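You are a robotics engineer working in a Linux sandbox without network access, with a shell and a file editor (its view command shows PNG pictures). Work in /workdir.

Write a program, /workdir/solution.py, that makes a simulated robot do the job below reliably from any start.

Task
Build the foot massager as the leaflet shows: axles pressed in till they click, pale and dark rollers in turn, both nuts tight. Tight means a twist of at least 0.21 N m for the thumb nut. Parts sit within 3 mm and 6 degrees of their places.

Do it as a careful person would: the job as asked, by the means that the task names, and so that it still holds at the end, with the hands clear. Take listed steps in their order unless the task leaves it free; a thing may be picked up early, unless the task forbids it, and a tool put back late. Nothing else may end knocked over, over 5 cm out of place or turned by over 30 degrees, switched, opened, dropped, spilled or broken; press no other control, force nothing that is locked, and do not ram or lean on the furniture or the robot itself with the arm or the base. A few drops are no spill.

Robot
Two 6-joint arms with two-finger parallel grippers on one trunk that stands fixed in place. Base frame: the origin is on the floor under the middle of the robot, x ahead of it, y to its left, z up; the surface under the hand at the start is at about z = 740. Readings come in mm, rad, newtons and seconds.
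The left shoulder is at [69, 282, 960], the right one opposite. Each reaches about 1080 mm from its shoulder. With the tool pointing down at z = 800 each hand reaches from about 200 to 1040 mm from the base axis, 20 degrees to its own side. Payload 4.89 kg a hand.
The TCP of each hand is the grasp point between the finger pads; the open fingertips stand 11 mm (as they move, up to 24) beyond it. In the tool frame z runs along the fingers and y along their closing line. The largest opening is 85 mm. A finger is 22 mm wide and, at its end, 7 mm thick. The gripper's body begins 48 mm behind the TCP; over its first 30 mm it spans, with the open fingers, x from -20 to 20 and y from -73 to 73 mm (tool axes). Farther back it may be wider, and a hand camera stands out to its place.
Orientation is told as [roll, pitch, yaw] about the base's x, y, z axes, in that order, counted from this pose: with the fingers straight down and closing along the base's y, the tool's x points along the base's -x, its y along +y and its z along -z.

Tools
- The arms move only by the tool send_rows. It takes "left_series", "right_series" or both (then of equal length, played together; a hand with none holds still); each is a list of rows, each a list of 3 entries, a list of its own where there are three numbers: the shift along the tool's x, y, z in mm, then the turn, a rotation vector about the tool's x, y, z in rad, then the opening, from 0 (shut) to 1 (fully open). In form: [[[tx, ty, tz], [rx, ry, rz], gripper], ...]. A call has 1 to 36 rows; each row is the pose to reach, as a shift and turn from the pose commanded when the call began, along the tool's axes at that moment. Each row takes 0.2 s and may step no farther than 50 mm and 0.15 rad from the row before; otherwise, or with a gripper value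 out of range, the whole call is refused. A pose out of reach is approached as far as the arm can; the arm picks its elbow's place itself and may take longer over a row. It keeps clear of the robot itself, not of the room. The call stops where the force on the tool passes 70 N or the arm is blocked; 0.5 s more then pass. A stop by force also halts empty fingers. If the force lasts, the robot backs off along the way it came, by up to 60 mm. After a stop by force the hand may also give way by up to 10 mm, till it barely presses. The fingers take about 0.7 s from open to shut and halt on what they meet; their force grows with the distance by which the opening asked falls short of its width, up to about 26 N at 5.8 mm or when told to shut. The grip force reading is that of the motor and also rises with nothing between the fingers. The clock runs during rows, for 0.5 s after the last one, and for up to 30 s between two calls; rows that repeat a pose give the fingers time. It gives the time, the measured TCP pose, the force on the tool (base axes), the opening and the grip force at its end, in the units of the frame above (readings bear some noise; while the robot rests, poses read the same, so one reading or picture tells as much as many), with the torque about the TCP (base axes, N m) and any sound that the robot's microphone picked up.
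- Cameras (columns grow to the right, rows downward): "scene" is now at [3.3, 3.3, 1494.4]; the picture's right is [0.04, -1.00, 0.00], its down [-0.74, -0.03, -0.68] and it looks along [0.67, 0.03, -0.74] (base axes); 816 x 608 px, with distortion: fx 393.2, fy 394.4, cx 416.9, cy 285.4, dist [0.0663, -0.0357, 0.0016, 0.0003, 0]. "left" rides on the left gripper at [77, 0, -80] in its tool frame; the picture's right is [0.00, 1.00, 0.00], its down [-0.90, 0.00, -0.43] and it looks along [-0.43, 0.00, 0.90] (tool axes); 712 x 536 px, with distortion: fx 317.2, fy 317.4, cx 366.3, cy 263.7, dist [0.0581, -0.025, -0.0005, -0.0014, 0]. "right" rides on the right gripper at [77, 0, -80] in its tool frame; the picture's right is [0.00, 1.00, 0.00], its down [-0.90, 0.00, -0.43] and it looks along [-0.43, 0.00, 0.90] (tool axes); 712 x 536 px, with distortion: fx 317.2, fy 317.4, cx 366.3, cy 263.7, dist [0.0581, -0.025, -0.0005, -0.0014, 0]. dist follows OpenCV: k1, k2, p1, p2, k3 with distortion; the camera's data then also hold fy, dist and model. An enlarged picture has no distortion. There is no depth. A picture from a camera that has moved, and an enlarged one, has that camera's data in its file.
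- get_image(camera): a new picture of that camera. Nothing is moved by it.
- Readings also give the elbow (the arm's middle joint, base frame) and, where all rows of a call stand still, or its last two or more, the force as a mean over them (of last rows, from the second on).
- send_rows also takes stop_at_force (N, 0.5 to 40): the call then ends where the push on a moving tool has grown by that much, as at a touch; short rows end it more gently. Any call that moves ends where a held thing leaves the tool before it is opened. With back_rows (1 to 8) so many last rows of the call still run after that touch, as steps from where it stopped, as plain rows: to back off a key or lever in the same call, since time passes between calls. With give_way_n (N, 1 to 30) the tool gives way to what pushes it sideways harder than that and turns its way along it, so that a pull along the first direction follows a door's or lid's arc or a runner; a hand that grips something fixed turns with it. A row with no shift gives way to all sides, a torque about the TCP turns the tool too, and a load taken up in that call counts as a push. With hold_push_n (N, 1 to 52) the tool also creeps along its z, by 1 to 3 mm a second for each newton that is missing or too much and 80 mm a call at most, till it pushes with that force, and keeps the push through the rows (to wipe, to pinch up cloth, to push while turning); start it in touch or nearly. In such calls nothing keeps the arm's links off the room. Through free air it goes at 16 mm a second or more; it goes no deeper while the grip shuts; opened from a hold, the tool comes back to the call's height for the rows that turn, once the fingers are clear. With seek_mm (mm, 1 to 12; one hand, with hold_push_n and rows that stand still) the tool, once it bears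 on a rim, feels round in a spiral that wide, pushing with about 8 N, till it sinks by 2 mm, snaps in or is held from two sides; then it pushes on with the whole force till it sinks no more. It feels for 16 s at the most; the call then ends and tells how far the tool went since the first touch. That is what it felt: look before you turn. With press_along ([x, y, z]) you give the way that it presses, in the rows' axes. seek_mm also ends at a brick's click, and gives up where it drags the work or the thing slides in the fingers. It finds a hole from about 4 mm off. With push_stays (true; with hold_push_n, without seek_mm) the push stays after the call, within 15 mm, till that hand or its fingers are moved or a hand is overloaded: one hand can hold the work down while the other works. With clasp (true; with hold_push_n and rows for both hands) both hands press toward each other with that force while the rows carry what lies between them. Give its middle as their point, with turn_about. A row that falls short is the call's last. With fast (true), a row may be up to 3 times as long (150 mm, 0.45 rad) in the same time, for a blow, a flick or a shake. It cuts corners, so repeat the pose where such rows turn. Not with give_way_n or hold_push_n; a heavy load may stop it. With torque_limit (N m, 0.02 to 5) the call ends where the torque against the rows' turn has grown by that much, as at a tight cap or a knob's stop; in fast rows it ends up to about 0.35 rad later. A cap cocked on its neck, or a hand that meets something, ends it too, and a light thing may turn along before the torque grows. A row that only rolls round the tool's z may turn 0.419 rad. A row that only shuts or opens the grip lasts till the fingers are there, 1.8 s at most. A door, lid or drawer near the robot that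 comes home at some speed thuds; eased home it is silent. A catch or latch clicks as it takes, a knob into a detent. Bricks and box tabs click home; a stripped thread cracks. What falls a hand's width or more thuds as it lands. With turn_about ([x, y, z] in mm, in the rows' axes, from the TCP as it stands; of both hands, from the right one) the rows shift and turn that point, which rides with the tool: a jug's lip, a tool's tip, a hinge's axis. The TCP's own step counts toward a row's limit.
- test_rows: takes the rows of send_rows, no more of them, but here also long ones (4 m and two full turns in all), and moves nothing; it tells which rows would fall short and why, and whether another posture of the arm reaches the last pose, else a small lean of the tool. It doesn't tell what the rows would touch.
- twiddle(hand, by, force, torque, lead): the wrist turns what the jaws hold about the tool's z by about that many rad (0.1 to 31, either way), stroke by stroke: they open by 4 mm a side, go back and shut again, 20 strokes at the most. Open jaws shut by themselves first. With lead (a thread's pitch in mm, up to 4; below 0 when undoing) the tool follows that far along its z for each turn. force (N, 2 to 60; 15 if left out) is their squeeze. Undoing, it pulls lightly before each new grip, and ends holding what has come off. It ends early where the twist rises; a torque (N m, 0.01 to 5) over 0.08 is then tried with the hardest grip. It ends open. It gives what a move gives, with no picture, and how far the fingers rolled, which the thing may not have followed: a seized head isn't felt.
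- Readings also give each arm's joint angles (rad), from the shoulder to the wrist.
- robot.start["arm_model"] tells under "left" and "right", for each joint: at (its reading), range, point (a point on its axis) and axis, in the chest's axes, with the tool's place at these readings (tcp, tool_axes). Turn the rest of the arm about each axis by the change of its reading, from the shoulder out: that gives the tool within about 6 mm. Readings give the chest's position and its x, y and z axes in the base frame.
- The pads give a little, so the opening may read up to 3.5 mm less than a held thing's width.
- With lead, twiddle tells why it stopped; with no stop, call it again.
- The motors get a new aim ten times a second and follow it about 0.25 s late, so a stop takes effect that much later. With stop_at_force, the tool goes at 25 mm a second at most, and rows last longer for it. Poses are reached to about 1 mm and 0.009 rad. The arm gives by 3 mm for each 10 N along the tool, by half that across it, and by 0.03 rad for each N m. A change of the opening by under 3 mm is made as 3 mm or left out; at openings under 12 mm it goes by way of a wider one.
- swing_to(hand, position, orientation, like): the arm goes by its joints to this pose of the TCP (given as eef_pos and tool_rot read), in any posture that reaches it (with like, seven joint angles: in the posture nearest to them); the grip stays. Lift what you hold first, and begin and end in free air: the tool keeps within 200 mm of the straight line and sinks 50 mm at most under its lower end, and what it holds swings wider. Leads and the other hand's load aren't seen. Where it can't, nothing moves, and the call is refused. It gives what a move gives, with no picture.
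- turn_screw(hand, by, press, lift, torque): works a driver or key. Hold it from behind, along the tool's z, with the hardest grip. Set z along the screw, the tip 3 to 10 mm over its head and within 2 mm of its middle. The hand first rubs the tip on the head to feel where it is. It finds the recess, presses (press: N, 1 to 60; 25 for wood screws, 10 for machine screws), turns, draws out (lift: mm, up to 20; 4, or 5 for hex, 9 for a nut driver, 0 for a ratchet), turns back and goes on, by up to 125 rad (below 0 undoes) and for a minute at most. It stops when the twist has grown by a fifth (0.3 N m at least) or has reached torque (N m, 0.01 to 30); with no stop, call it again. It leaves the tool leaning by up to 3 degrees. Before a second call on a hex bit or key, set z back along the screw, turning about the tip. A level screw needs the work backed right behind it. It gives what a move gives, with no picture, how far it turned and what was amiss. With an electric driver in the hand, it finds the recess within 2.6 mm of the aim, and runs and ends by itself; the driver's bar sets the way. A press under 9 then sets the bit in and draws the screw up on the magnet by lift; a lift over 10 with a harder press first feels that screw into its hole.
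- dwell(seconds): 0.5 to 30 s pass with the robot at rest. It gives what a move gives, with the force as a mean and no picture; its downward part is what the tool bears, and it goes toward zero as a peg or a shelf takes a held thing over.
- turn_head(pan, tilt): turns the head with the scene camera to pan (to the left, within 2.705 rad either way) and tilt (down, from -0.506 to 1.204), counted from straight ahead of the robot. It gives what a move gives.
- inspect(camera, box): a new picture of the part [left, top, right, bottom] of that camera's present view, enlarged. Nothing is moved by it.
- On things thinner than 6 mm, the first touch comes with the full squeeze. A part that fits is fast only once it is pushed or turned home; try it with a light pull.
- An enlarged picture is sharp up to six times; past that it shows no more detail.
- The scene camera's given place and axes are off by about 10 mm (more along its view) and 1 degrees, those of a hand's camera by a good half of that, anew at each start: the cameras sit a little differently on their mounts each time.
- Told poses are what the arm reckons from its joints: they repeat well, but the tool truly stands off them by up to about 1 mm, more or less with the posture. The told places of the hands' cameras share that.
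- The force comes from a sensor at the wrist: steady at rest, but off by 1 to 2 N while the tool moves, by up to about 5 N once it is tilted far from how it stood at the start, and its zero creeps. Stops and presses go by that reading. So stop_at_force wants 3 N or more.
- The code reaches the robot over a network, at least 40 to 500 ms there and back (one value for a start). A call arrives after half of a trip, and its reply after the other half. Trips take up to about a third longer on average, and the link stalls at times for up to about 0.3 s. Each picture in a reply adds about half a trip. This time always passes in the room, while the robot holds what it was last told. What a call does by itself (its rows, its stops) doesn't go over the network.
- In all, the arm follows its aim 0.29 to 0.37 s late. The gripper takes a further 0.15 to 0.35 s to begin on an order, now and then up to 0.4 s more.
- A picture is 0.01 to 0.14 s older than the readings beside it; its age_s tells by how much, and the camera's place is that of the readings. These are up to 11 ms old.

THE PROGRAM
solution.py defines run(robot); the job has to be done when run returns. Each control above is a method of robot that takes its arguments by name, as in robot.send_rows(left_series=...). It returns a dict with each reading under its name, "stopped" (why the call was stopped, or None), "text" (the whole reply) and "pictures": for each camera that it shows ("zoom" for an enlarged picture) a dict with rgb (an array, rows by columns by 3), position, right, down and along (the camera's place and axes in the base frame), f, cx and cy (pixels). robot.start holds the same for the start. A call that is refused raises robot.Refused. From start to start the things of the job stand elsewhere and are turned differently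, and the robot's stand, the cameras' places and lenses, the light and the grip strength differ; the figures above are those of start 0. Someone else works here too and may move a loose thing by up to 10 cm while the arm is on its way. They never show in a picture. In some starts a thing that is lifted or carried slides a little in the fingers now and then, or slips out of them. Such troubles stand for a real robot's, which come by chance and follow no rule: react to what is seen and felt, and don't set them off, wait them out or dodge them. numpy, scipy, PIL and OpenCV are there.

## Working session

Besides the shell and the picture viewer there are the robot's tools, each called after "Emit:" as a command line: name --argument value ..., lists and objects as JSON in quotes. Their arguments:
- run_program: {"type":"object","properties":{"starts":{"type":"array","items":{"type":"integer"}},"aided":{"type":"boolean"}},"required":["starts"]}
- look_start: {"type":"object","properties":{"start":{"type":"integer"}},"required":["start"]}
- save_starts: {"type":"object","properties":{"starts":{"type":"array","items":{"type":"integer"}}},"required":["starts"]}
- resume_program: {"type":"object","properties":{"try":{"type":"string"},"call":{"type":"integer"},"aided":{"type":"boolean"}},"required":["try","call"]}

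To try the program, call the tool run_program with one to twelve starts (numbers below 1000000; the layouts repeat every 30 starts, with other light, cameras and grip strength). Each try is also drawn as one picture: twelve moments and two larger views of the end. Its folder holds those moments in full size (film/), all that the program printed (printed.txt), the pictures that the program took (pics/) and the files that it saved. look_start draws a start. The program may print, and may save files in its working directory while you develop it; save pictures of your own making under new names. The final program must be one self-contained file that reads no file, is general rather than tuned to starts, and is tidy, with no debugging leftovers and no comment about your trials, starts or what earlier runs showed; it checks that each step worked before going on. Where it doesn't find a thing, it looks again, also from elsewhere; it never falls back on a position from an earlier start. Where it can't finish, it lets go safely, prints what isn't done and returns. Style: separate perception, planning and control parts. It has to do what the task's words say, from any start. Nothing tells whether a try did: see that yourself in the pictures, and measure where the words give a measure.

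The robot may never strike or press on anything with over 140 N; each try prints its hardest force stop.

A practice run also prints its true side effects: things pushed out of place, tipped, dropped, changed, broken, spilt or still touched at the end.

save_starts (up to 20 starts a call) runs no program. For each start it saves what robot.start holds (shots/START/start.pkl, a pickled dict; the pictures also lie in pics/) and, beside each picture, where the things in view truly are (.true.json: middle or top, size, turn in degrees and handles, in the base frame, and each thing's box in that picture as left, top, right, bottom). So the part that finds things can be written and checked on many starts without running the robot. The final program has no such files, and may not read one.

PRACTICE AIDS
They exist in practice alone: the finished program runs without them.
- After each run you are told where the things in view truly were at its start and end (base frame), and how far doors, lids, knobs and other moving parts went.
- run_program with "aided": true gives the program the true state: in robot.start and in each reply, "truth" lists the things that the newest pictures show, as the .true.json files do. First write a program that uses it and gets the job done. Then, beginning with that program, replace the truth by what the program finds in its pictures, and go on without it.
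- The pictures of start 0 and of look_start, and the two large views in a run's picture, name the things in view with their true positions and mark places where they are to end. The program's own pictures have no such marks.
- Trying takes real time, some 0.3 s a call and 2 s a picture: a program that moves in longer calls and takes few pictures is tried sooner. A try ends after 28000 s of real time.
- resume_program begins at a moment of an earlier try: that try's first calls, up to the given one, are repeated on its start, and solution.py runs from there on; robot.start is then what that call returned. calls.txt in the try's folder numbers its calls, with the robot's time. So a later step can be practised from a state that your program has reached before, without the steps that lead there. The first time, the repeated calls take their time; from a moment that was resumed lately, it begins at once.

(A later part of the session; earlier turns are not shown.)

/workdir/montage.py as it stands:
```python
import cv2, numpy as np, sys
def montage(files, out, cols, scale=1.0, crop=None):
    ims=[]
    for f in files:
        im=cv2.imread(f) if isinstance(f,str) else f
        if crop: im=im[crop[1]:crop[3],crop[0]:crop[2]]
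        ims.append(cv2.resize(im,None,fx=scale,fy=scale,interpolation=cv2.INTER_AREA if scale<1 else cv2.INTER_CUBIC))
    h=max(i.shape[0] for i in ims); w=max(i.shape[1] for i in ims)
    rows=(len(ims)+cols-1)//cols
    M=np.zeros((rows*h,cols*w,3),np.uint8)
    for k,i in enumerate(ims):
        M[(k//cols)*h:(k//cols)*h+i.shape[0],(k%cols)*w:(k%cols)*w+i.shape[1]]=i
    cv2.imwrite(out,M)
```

```bash
cd /workdir; head -c 2500 runs/003_start0/printed.txt; ls runs/003_start0/pics | head -80 | tr '\n' ' '; python3 -c "
import pickle
from montage import *
d=pickle.load(open('runs/003_start0/data.pkl','rb'))
ims={x['name']:x['pic']['rgb'][:,:,::-1].copy() for x in d}
montage([ims[f'cal{k}'] for k in range(8)],'v/m1.png',3,0.8)
montage([ims[k] for k in ['nuts','nuts2','sleeves','rollers','axles','axles2']],'v/m2.png',2,1)
montage([ims[k] for k in ['axles3','closed','half','handz']],'v/m3.png',2,1)
"
```

```text
/workdir/runs/003_start0 True 2 3.13.15 (main, Aug  5 2026, 12:25:43) [GCC 15.3.0]
move left 7 err [-0.6  0.9 -0.6] [ 0.     0.    -0.002] None [] wall 3.84 t 2.4
time: 2.4
left_eef_pos: [599.4, 520.9, 1049.4]
left_tool_rot: [0.0, 0.0, -0.002]
left_wrist_force: [-0.3, 0.2, 0.6]
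left_moment: [-0.04, -0.06, 0.0]
left_width: 85.1
left_gripper_force: 0.1
left_joint angles: [-0.431, 0.119, 0.0, 1.684, 1.803, 1.571, -0.433]
left_elbow: [108.9, 435.0, 1382.0]
right_eef_pos: [624.0, -144.2, 1056.0]
right_tool_rot: [0.0, 0.0, 0.0]
right_wrist_force: [0.3, -0.1, 0.0]
right_moment: [0.02, 0.04, -0.02]
right_width: 85.1
right_gripper_force: 0.0
right_joint angles: [0.239, 0.304, 0.0, 1.44, 1.744, 1.571, 0.239]
right_elbow: [182.1, -383.0, 1365.1]
left joints allow a turn about the tool's z of: [2.618, -3.491]
chest position: [0.1, 0.2, 960.0]
chest axes: [[1.0, 0.0, 0.0], [0.0, 1.0, 0.0], [0.0, 0.0, 1.0]]
head pan, tilt: [0.037, 0.829]
{'stopped': None, 'time': 2.4, 'left_eef_pos': [599.4, 520.9, 1049.4], 'left_tool_rot': [0.0, 0.0, -0.002], 'left_wrist_force': [-0.3, 0.2, 0.6], 'left_moment': [-0.04, -0.06, 0.0], 'left_width': 85.1, 'left_gripper_force': 0.1, 'left_joint angles': [-0.431, 0.119, 0.0, 1.684, 1.803, 1.571, -0.433], 'left_elbow': [108.9, 435.0, 1382.0], 'right_eef_pos': [624.0, -144.2, 1056.0], 'right_tool_rot': [0.0, 0.0, 0.0], 'right_wrist_force': [0.3, -0.1, 0.0], 'right_moment': [0.02, 0.04, -0.02], 'right_width': 85.1, 'right_gripper_force': 0.0, 'right_joint angles': [0.239, 0.304, 0.0, 1.44, 1.744, 1.571, 0.239], 'right_elbow': [182.1, -383.0, 1365.1], "left joints allow a turn about the tool's z of": [2.618, -3.491], 'chest position': [0.1, 0.2, 960.0], 'chest axes': [[1.0, 0.0, 0.0], [0.0, 1.0, 0.0], [0.0, 0.0, 1.0]], 'head pan, tilt': [0.037, 0.829]}
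move right 5 err [ 0.5  0.2 -0.4] [0. 0. 0.] None [] wall 2.67 t 4.3
cal0 wall 1.84 ['stopped', 'text', 'taken', 'pictures']
move right 2 err [-0.5  0.1  0.1] [0. 0. 0.] None [] wall 1.97 t 5.8
cal1 wall 2.59 
move right 3 err [ 0.3 -0.4  0.4] [0. 0. 0.] None [] wall 2.08 t 7.4
cal2 wall 1.73 
move right 9 err [-0.6  0.3 -0.3] [-0.0023  0.0052 -0.001 ] None [] wall 3.63 t 10.3
cal3 wall 1.76 
move right 18 err [0.5 0.1 0.1] [-0.0001 -0.0054  0.    ] None [] wall 7.35 t 14.9
cal4 wall 3.12 
move right 9 err [ 0.4 -0.7  0. ] [0.0028 0.001  0.001 ] None [] wall 4.28 t 17.8
cal5 wall 1.83 
move right 4 err [0.  0.2 0. ] [ 0.003  0.003 -0.   ] None [] wall 2.22 t 19.7
cal6 wall 1.9 
move right 6 err [-000_left.json 000_left.png 000_right.json 000_right.png 000_scene.json 000_scene.png 003_right.json 003_right.png 006_right.json 006_right.png 008_right.json 008_right.png 010_right.json 010_right.png 013_right.json 013_right.png 015_right.json 015_right.png 017_right.json 017_right.png 020_right.json 020_right.png 022_right.json 022_right.png 024_right.json 024_right.png 028_right.json 028_right.png 032_right.json 032_right.png 036_left.json 036_left.png 038_left.json 038_left.png 040_left.json 040_left.png 043_left.json 043_left.png 045_left.json 045_left.png 046_scene.json 046_scene.png 047_zoom.json 047_zoom.png 
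```

View /workdir/v/m1.png

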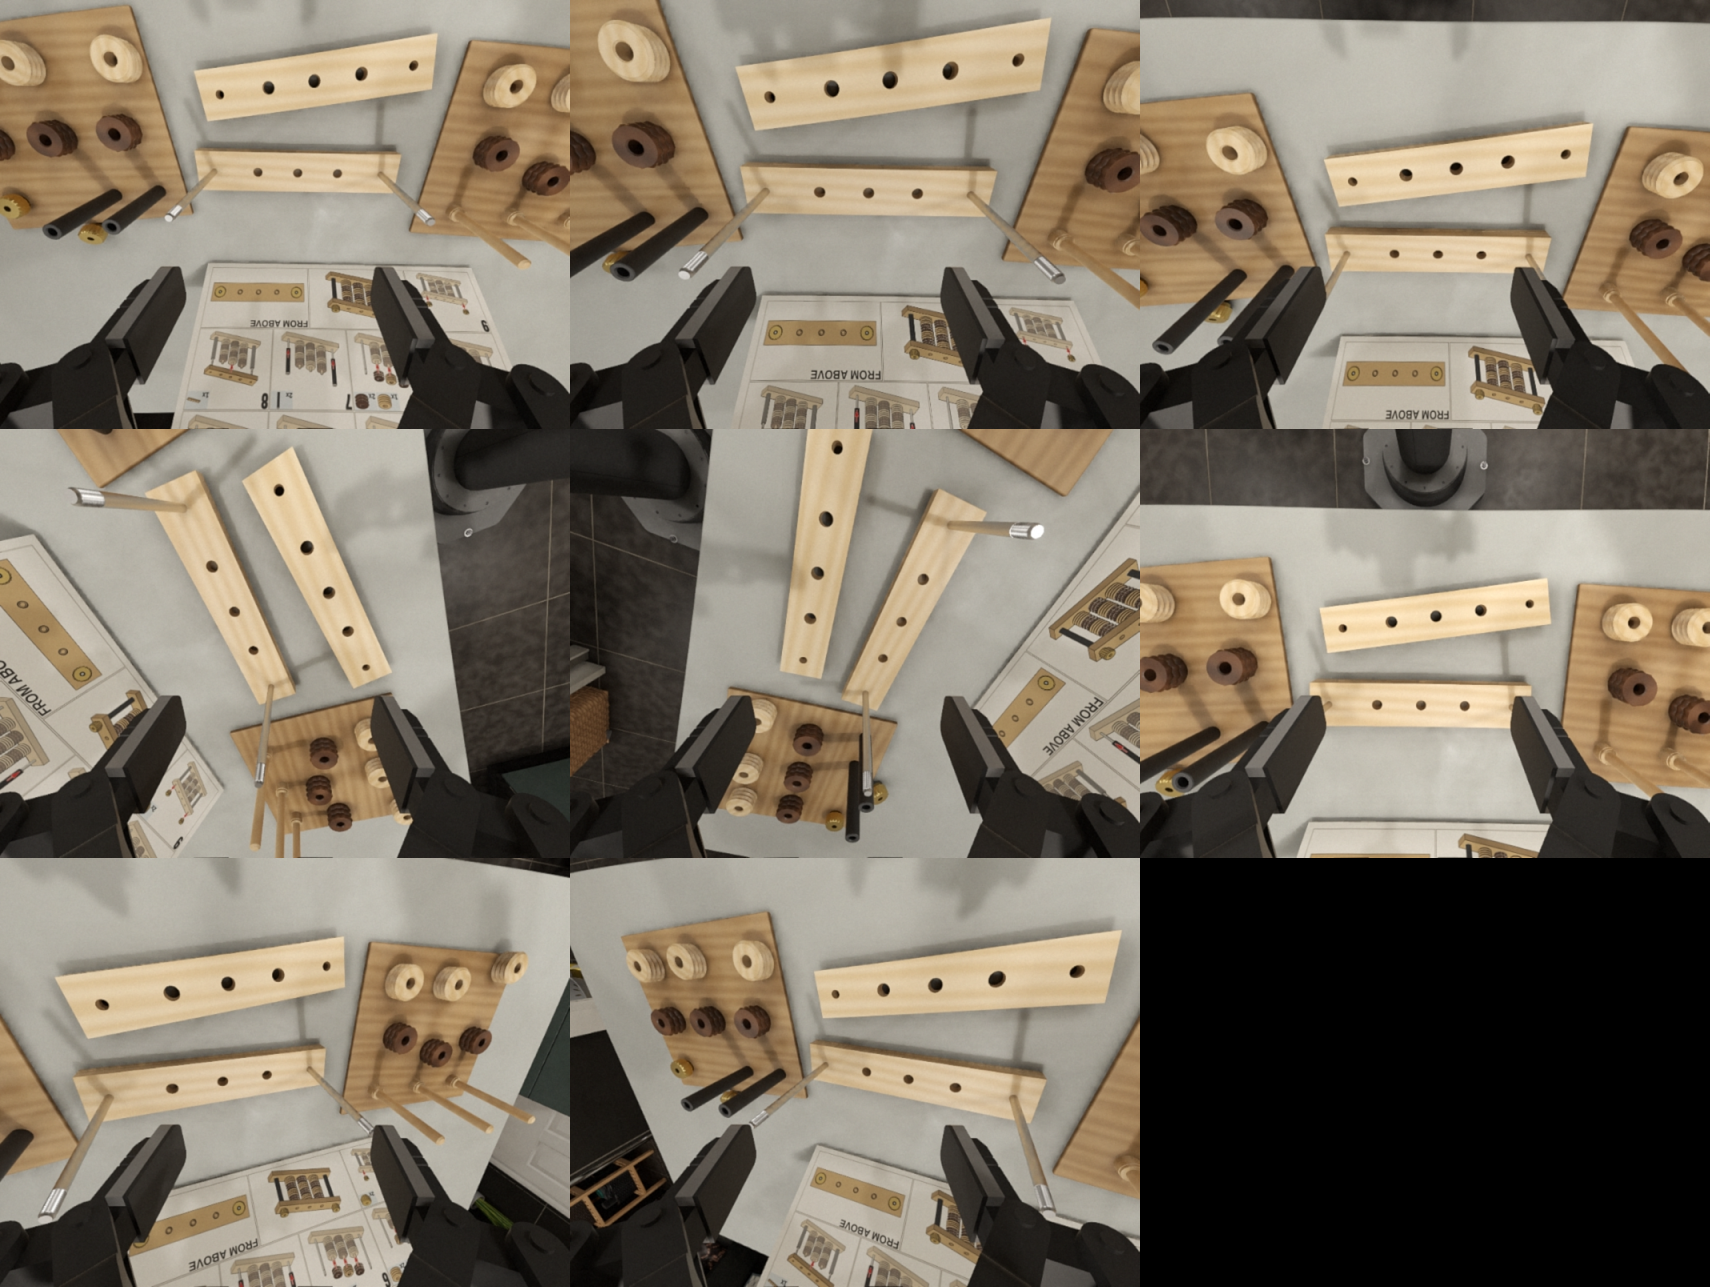

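View /workdir/v/m2.png

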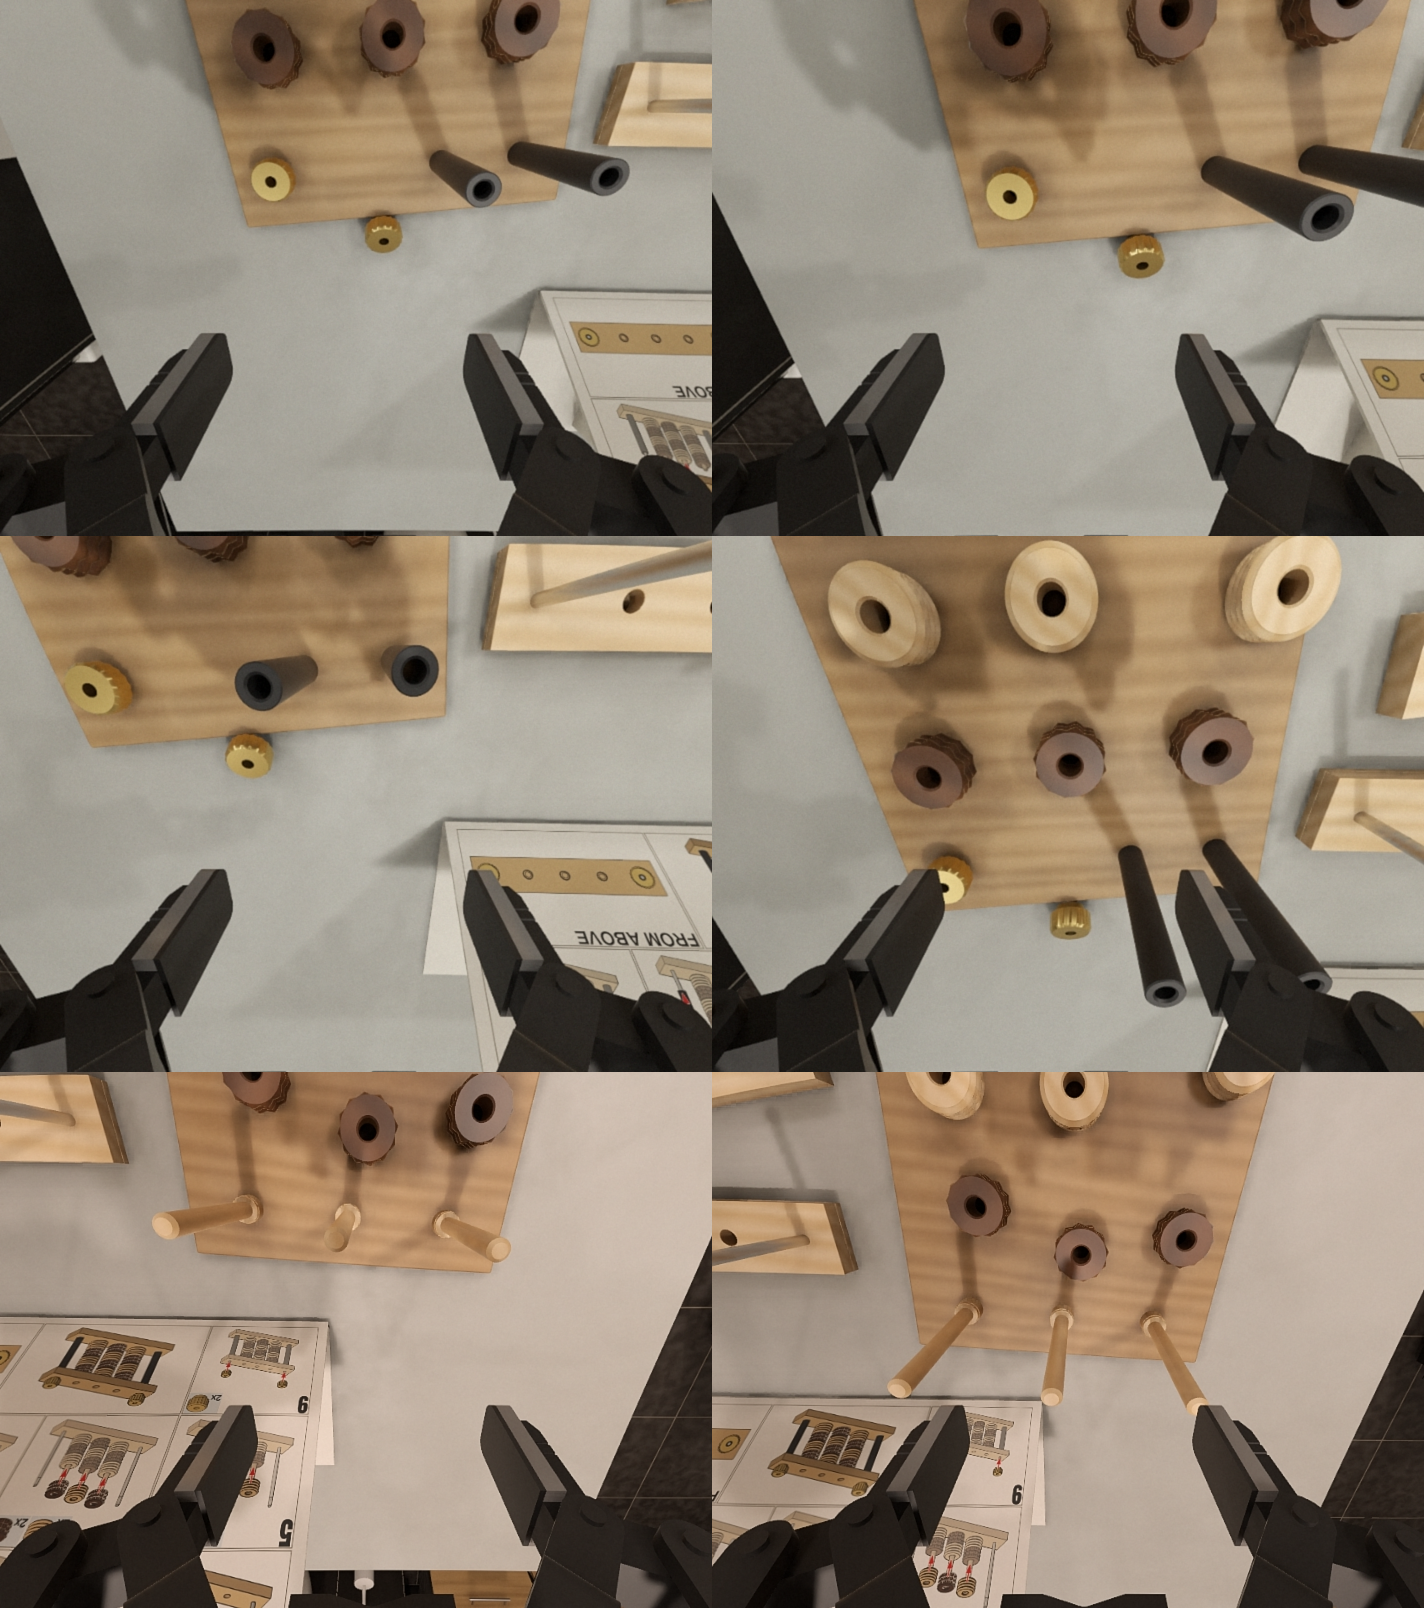

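View /workdir/v/m3.png

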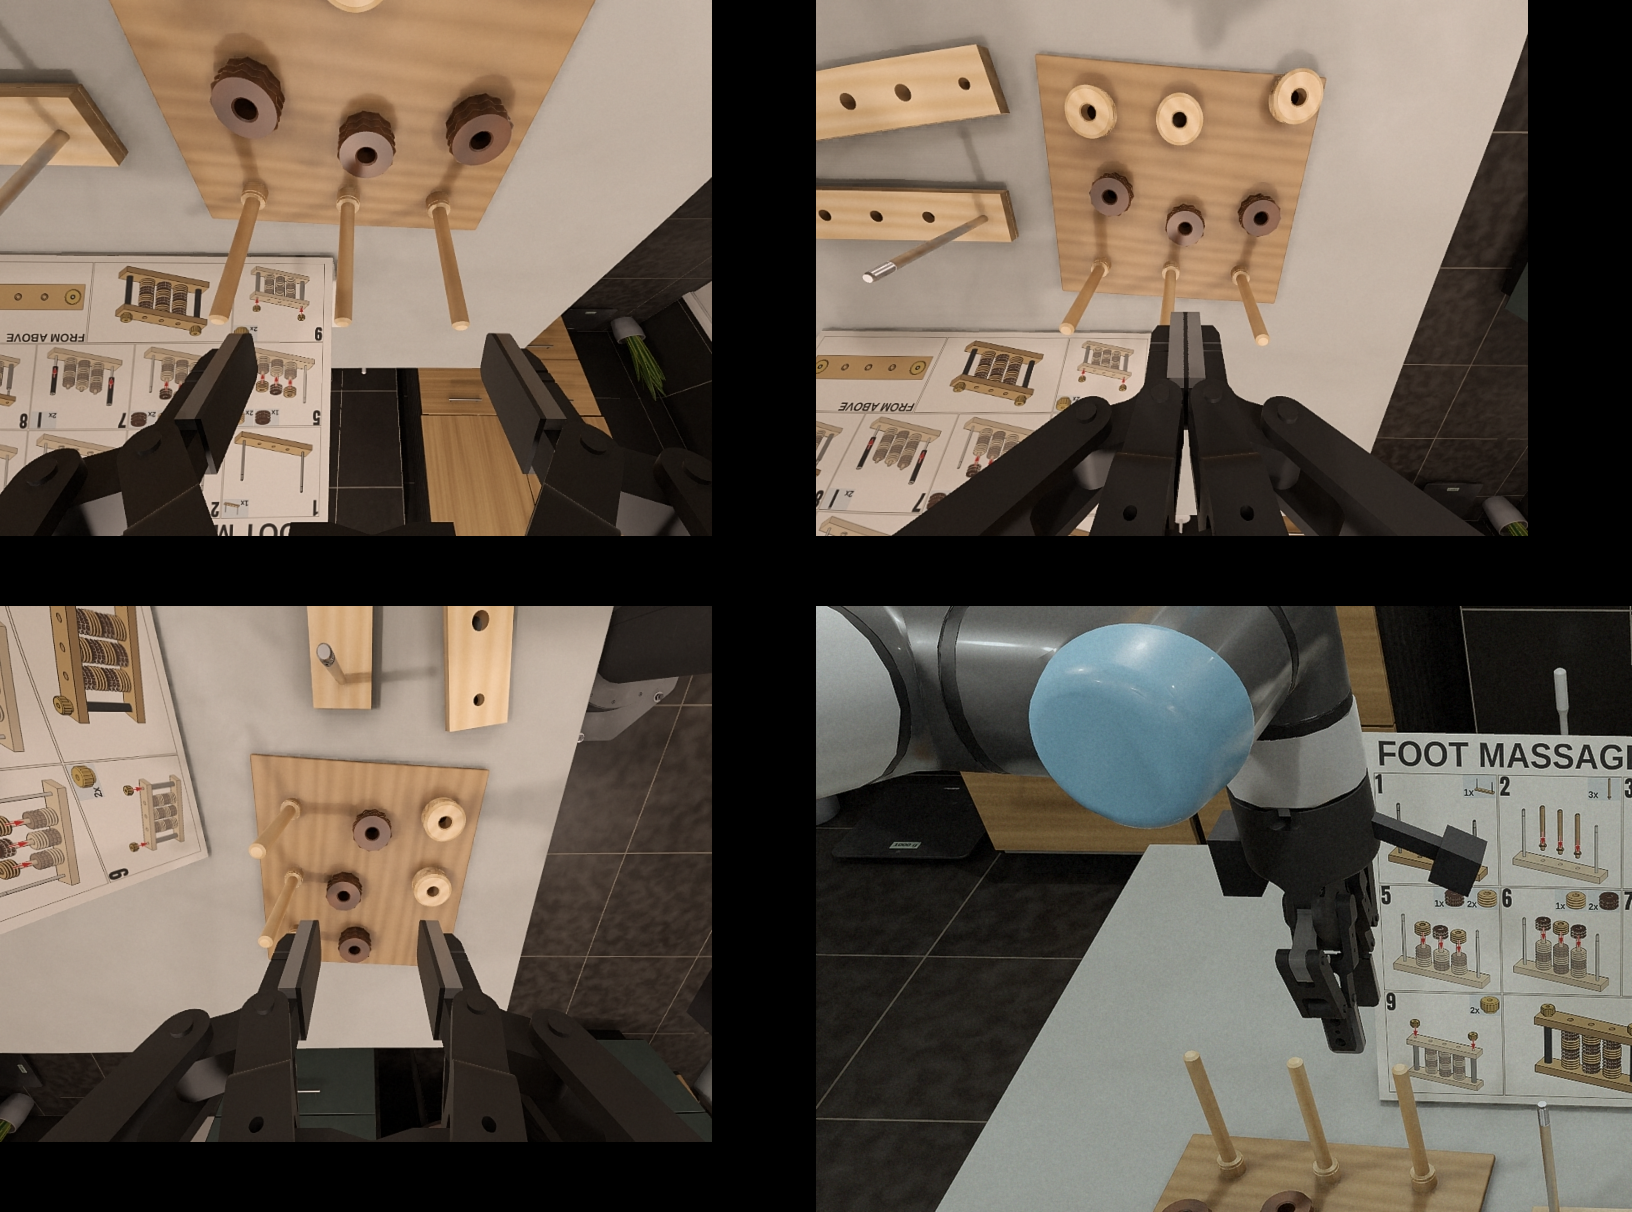

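```bash
cd /workdir; cat > ana1.py <<'E'
import pickle, numpy as np, cv2
from scipy.spatial.transform import Rotation as Rot
from scipy.optimize import least_squares
from scipy.ndimage import map_coordinates, gaussian_filter
np.set_printoptions(precision=3,suppress=True,linewidth=150)
R0=np.diag([-1.,1,-1])
def RR(roll=0,pitch=0,yaw=0): return Rot.from_euler('xyz',[roll,pitch,yaw]).as_matrix()@R0
d=pickle.load(open('runs/003_start0/data.pkl','rb'))
class V:
    def __init__(s,p,corr=np.zeros(6)):
        s.p=p; R=np.array([p['right'],p['down'],p['along']]).T
        u,_,vt=np.linalg.svd(R); s.R0=u@vt; s.t0=np.array(p['position']); s.set(corr)
        s.g=gaussian_filter(p['rgb'].astype(float).mean(2),0.6)
    def set(s,c): s.R=s.R0@Rot.from_rotvec(c[3:6]).as_matrix(); s.t=s.t0+s.R0@c[:3]; return s
    def proj(s,P):
        q=(np.asarray(P)-s.t)@s.R; x=q[...,0]/q[...,2]; y=q[...,1]/q[...,2]; p=s.p
        k1,k2,p1,p2,k3=p.get('dist',np.zeros(5)); r2=x*x+y*y; f=1+k1*r2+k2*r2*r2
        xd=x*f+2*p1*x*y+p2*(r2+2*x*x); yd=y*f+p1*(r2+2*y*y)+2*p2*x*y
        return np.stack([p['f']*xd+p['cx'],p.get('fy',p['f'])*yd+p['cy']],-1)
    def samp(s,P):
        uv=s.proj(P); return map_coordinates(s.g,[uv[...,1],uv[...,0]],order=1,cval=np.nan)
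    def ortho(s,c,half,res):
        a=np.arange(-half,half,res); X,Y=np.meshgrid(c[0]-a,c[1]-a,indexing='ij')
        uv=s.proj(np.stack([X,Y,np.full_like(X,c[2])],-1)).astype(np.float32)
        return cv2.remap(s.p['rgb'],uv[...,0],uv[...,1],cv2.INTER_CUBIC)[:,:,::-1]
def hole(v,c,r,win=3):
    c=np.array(c,float)
    a=np.linspace(0,2*np.pi,48,endpoint=False); U=np.stack([np.cos(a),np.sin(a),0*a],1)
    # coarse
    g=np.arange(-10,10.1,0.5); O=np.stack(np.meshgrid(g,g,[0.],indexing='ij'),-1).reshape(-1,1,3)
    sc=(v.samp(c+O+U*(r+1.5))-v.samp(c+O+U*(r-1.5))).mean(1)
    if np.isnan(sc).any(): return None
    c=c+O[np.argmax(sc),0]
    for it in range(3):
        rr=np.arange(r-2.5,r+2.5,0.05)
        pr=v.samp(c+U[:,None]*rr[None,:,None]); gr=np.gradient(gaussian_filter(pr,(0,5)),axis=1)
        e=rr[np.argmax(gr,1)]
        A=np.c_[U[:,:2],np.ones(len(a))]; w=np.ones(len(a))
        for _ in range(5):
            x=np.linalg.lstsq(A*w[:,None],e*w,rcond=None)[0]; res=e-A@x; w=1/np.sqrt(1+(res/0.2)**2)
        c[:2]+=x[:2]
    return c,x[2],np.median(abs(res)),sc.max()
if __name__=='__main__':
    for x in d[:12]:
        v=V(x['pic']); R=RR(*x['rot']); print(x['name'],R.T@(v.t-x['pos']),Rot.from_matrix(R.T@v.R).as_rotvec())
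    def rail(c,yaw,ss): return [np.array([c[0]+s*np.cos(yaw),c[1]+s*np.sin(yaw),758]) for s in ss]
    H=rail([659,13],np.radians(-91),[-50,0,50])+rail([554,30],np.radians(-82),[-105,-50,0,50,105]); rad=[6,6,6,5,7,7,7,5]
    views=[V(x['pic']) for x in d[:8]]; obs=[]
    for i,v in enumerate(views):
        for j,h in enumerate(H):
            o=hole(v,h,rad[j])
            if o and o[3]>40 and o[2]<0.3: obs.append((i,j,v.proj(o[0]),o[1]))
    for j in range(8): print(j,np.array([o[3] for o in obs if o[1]==j]))
    def res(x,free):
        for v in views: v.set(x[:6])
        P=np.c_[x[7:].reshape(-1,2),np.full(8,758+x[6]*free)]
        return np.concatenate([views[i].proj(P[j])-uv for i,j,uv,_ in obs])
    for free in (0,1):
        s=least_squares(res,np.r_[np.zeros(7),np.array(H)[:,:2].ravel()],args=(free,),loss='soft_l1',f_scale=0.5)
        print(s.x[:7],np.degrees(s.x[3:6])); P=s.x[7:].reshape(-1,2); print(P, np.linalg.norm(np.diff(P,axis=0),axis=1))
        r=s.fun.reshape(-1,2); print('rms',r.std())
        for i in range(8): 
            m=[k for k,o in enumerate(obs) if o[0]==i]; print(i,len(m),r[m].mean(0),r[m].std(0))
    np.save('corr_r0.npy',s.x[:6])
E
python3 ana1.py
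```

```text
cal0 [ 76.7   0.5 -80.2] [-0.347 -0.347  1.543]
cal1 [ 76.8   0.6 -80.5] [-0.348 -0.347  1.543]
cal2 [ 76.6   0.6 -80.2] [-0.348 -0.348  1.544]
cal3 [ 76.351  -0.132 -80.096] [-0.349 -0.349  1.543]
cal4 [ 77.465   0.539 -80.253] [-0.348 -0.35   1.544]
cal5 [ 76.977   0.63  -80.222] [-0.348 -0.348  1.544]
cal6 [ 76.826   0.618 -79.775] [-0.348 -0.348  1.543]
cal7 [ 76.55    0.177 -80.293] [-0.347 -0.349  1.543]
nuts [ 76.659   0.653 -80.147] [-0.348 -0.348  1.543]
nuts2 [ 76.7     0.961 -80.283] [-0.348 -0.347  1.543]
sleeves [ 76.74    0.181 -79.855] [-0.349 -0.347  1.544]
rollers [ 76.461   0.7   -80.447] [-0.348 -0.348  1.543]
0 [5.675 5.775 5.716 5.679 5.839 5.793 5.719 5.85 ]
1 [5.797 5.853 5.756 5.841 5.867 5.818 5.708 5.83 ]
2 [5.763 5.861 5.683 5.82  5.801 5.834 5.746 5.85 ]
3 [4.601 4.697 4.625 4.447 4.516 4.493 4.728]
4 [6.57  6.644 6.565 6.516 6.636 6.504 6.489 6.707]
5 [6.494 6.641 6.544 6.56  6.61  6.404 6.49  6.673]
6 [6.471 6.598 6.569 6.557 6.66  6.496 6.62  6.669]
7 [4.538 4.669 4.633 4.609 4.555 4.535 4.611 4.643]
[ 6.447 -1.997 -1.32  -0.001  0.004 -0.007 27.48 ] [-0.043  0.224 -0.385]
[[659.642  65.797]
 [659.024  13.707]
 [658.432 -38.352]
 [538.746 137.94 ]
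 [546.357  82.435]
 [553.391  30.824]
 [560.495 -20.781]
 [568.123 -76.366]] [ 52.094  52.062 213.081  56.024  52.088  52.091  56.106]
rms 0.12282394557314111
0 8 [-0.131  0.031] [0.072 0.051]
1 8 [-0.087  0.065] [0.067 0.069]
2 8 [-0.002 -0.145] [0.039 0.115]
3 8 [-0.014 -0.05 ] [0.058 0.059]
4 7 [-0.045  0.011] [0.092 0.066]
5 8 [-0.061  0.061] [0.1   0.084]
6 8 [ 0.083 -0.052] [0.082 0.088]
7 8 [0.26  0.066] [0.084 0.072]
[ 6.411 -1.641 -1.25  -0.     0.004 -0.007  0.711] [-0.008  0.23  -0.38 ]
[[659.505  65.673]
 [658.883  13.712]
 [658.286 -38.214]
 [538.925 137.672]
 [546.512  82.286]
 [553.527  30.788]
 [560.611 -20.697]
 [568.215 -76.147]] [ 51.964  51.93  212.562  55.903  51.973  51.97   55.969]
rms 0.10048930312107641
0 8 [-0.119 -0.029] [0.064 0.05 ]
1 8 [-0.045 -0.047] [0.052 0.051]
2 8 [0.035 0.008] [0.046 0.115]
3 8 [-0.046 -0.036] [0.064 0.052]
4 7 [-0.049  0.046] [0.1   0.058]
5 8 [-0.078  0.017] [0.085 0.077]
6 8 [ 0.162 -0.022] [0.071 0.077]
7 8 [0.12  0.079] [0.062 0.061]
```

```bash
cd /workdir; cat > ana2.py <<'E'
from ana1 import *
from montage import montage
import json
corr=np.load('corr_r0.npy')
vs={x['name']:V(x['pic'],corr if x['hand']=='right' else np.zeros(6)) for x in d}
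def unproj(v,uv):
    p=v.p; K=np.array([[p['f'],0,p['cx']],[0,p.get('fy',p['f']),p['cy']],[0,0,1]])
    n=cv2.undistortPoints(np.array([[uv]],float),K,p.get('dist',np.zeros(5)))[0,0]; r=v.R@np.r_[n,1]; return r/np.linalg.norm(r)
def tri(*a):
    A=0;b=0
    for v,uv in a:
        r=unproj(vs[v],uv); M=np.eye(3)-np.outer(r,r); A=A+M; b=b+M@vs[v].t
    return np.linalg.solve(A,b)
if __name__=='__main__':
    n1=tri(('nuts',(270.5,182)),('nuts2',(298,197)),('sleeves',(89.5,154.5)));print('nut',n1)
    n2=tri(('nuts',(384,241)),('nuts2',(430.5,265)),('sleeves',(248,228)));print('nut2',n2)
    print('leaf corner',tri(('nuts',(541,291)),('sleeves',(444,285))))
    ims=[vs['rollers'].ortho([542.5,-285.5,772.7],25,0.125),vs['rollers'].ortho([620.3,-277.5,772.7],25,0.125),vs['nuts2'].ortho(n1,25,0.125),vs['sleeves'].ortho([690,-175.5,850.7],25,0.125),
     vs['sleeves'].ortho(n1,25,0.125),vs['sleeves'].ortho(n2,25,0.125),vs['cal1'].ortho([657.6,-94.3,892.7],25,0.125),vs['cal4'].ortho([660.2,121.7,892.7],25,0.125)]
    for im in ims:
        for k in range(0,400,40): cv2.line(im,(k,195),(k,205),(0,0,255)); cv2.line(im,(195,k),(205,k),(0,0,255))
    montage(ims,'v/m1.png',4)
    for i in range(12):
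        s=pickle.load(open(f'shots/{i}/start.pkl','rb')); o=[]
        for h in ('left','right'):
            p=s['pictures'][h]; m=s['arm_model'][h]; C=np.array(s['chest axes']).T; R=C@np.array(m['tool_axes']).T; t=C@m['tcp']+s['chest position']
            o+=[R.T@(p['position']-t), Rot.from_matrix(R.T@np.array([p['right'],p['down'],p['along']]).T).as_rotvec(),round(p['f'],1)]
        print(*o)
E
python3 ana2.py
```

```text
nut [ 708.971 -363.688  769.058]
nut2 [ 757.302 -277.443  762.965]
leaf corner [ 811.241 -128.267  749.257]Traceback (most recent call last):
  File "/workdir/ana2.py", line 21, in <module>
    for k in range(0,400,40): cv2.line(im,(k,195),(k,205),(0,0,255)); cv2.line(im,(195,k),(205,k),(0,0,255))
                              ~~~~~~~~^^^^^^^^^^^^^^^^^^^^^^^^^^^^^^
cv2.error: OpenCV(4.12.0) :-1: error: (-5:Bad argument) in function 'line'
> Overload resolution failed:
>  - Layout of the output array img is incompatible with cv::Mat
>  - Expected Ptr<cv::UMat> for argument 'img'
```

View /workdir/v/m1.png

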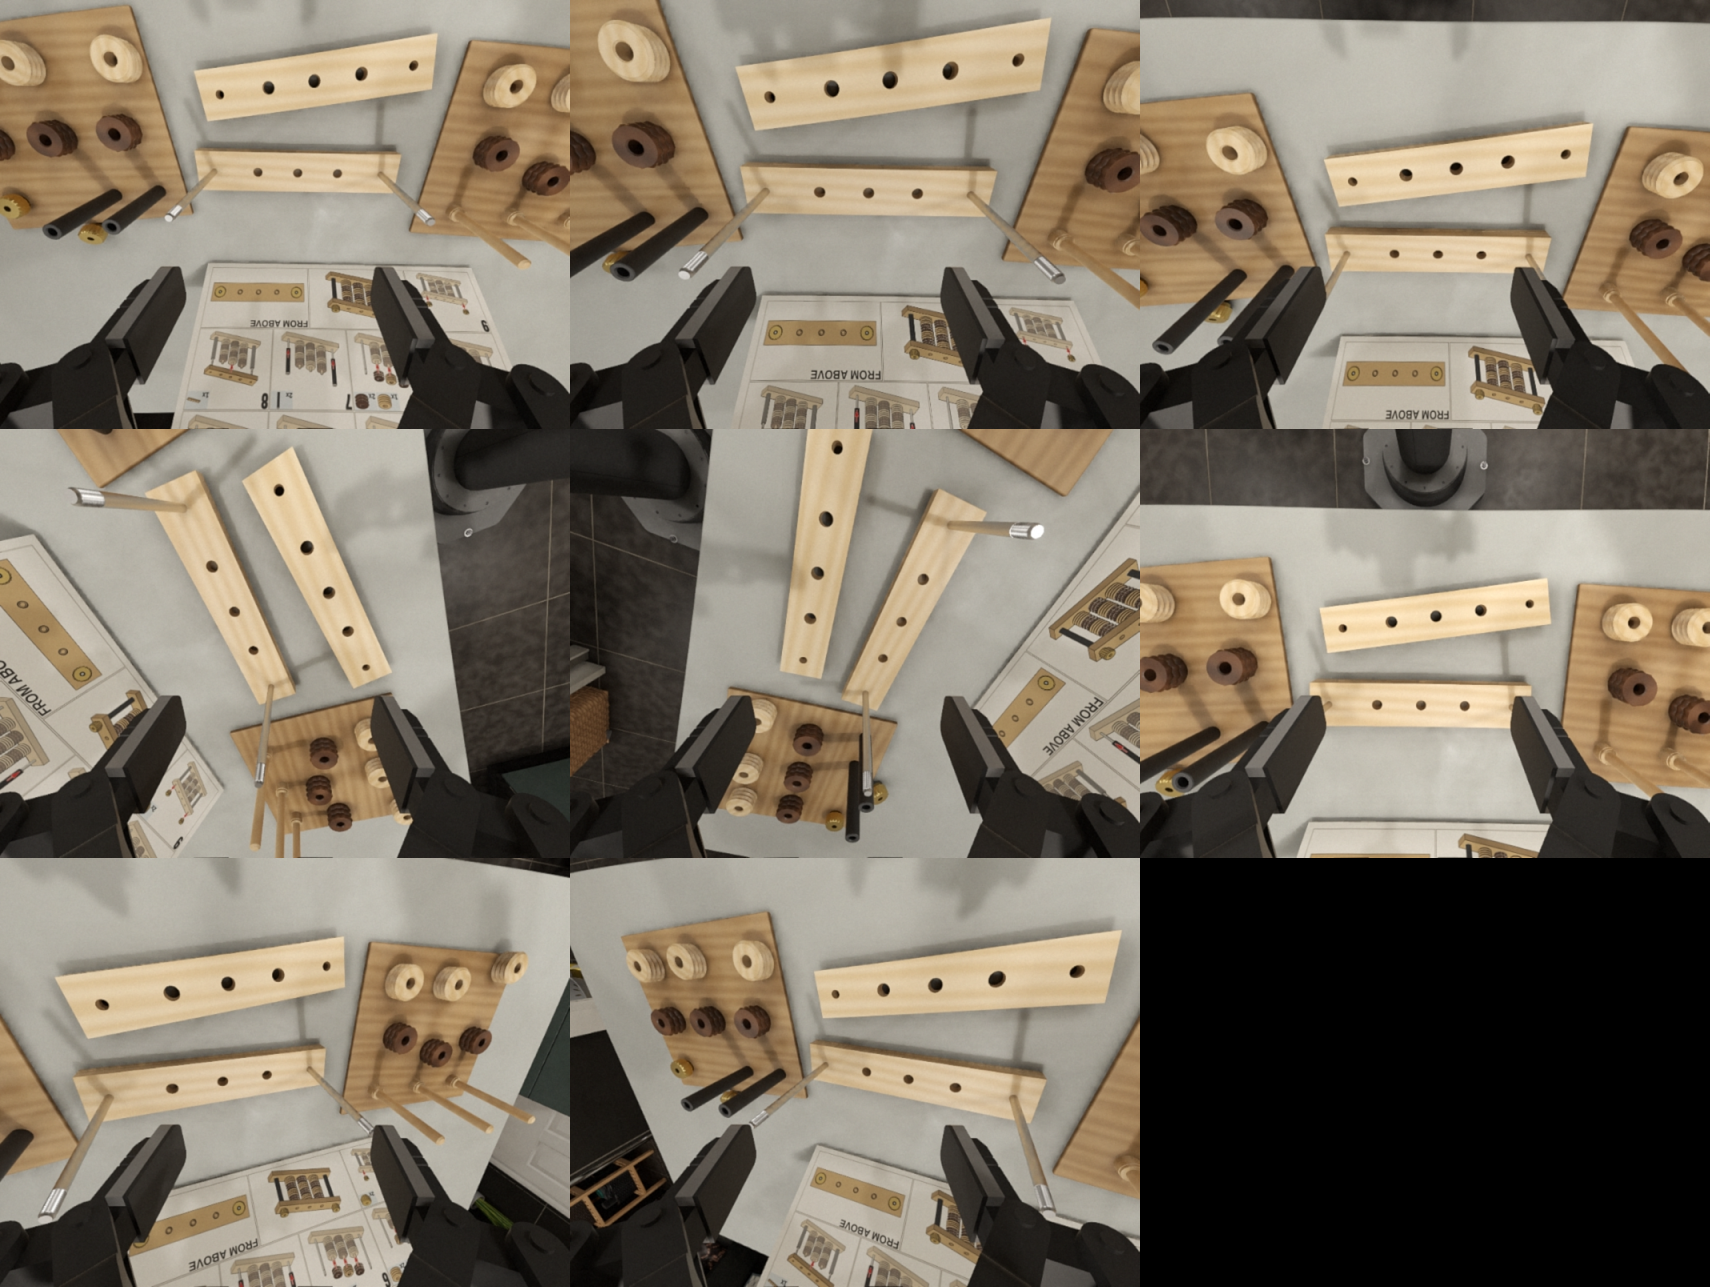

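```bash
cd /workdir; sed -i 's/cv2.INTER_CUBIC)\[:,:,::-1\]/cv2.INTER_CUBIC)[:,:,::-1].copy()/' ana1.py; python3 ana2.py
```

```text
nut [ 708.971 -363.688  769.058]
nut2 [ 757.302 -277.443  762.965]
leaf corner [ 811.241 -128.267  749.257]
[ 77.447   0.036 -78.978] [-0.348 -0.348  1.543] 317.2 [ 77.066   0.267 -79.977] [-0.348 -0.348  1.543] 317.2
[ 77.284   0.2   -78.915] [-0.348 -0.349  1.542] 317.2 [ 76.612   0.307 -80.084] [-0.348 -0.348  1.542] 317.2
[ 77.445   0.274 -79.123] [-0.35  -0.35   1.543] 317.2 [ 77.089   0.244 -79.915] [-0.349 -0.349  1.543] 317.2
[ 76.759   0.057 -79.185] [-0.349 -0.349  1.541] 317.2 [ 76.928  -0.601 -79.824] [-0.349 -0.349  1.541] 317.2
[ 77.269   0.177 -79.246] [-0.351 -0.35   1.542] 317.2 [ 76.734   0.186 -80.115] [-0.351 -0.35   1.543] 317.2
[ 77.276   0.506 -78.869] [-0.35  -0.348  1.542] 317.2 [ 76.677   0.137 -80.085] [-0.35  -0.348  1.542] 317.2
[ 77.584  -0.231 -79.053] [-0.35  -0.349  1.543] 317.2 [ 76.991   0.331 -79.769] [-0.349 -0.349  1.542] 317.2
[ 76.532   0.516 -79.023] [-0.35  -0.349  1.541] 317.2 [ 76.305  -0.165 -80.331] [-0.349 -0.348  1.541] 317.2
[ 76.349   0.069 -78.639] [-0.348 -0.349  1.542] 317.2 [ 76.936  -0.805 -80.139] [-0.348 -0.349  1.543] 317.2
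[ 77.39    0.127 -79.185] [-0.35  -0.35   1.541] 317.2 [ 76.781   0.656 -80.161] [-0.349 -0.35   1.541] 317.2
[ 77.187   0.594 -79.069] [-0.351 -0.348  1.542] 317.2 [ 76.513   0.21  -80.108] [-0.351 -0.348  1.542] 317.2
[ 76.466   0.32  -79.033] [-0.346 -0.35   1.541] 317.2 [ 76.778  -0.372 -80.185] [-0.347 -0.35   1.541] 317.2
```

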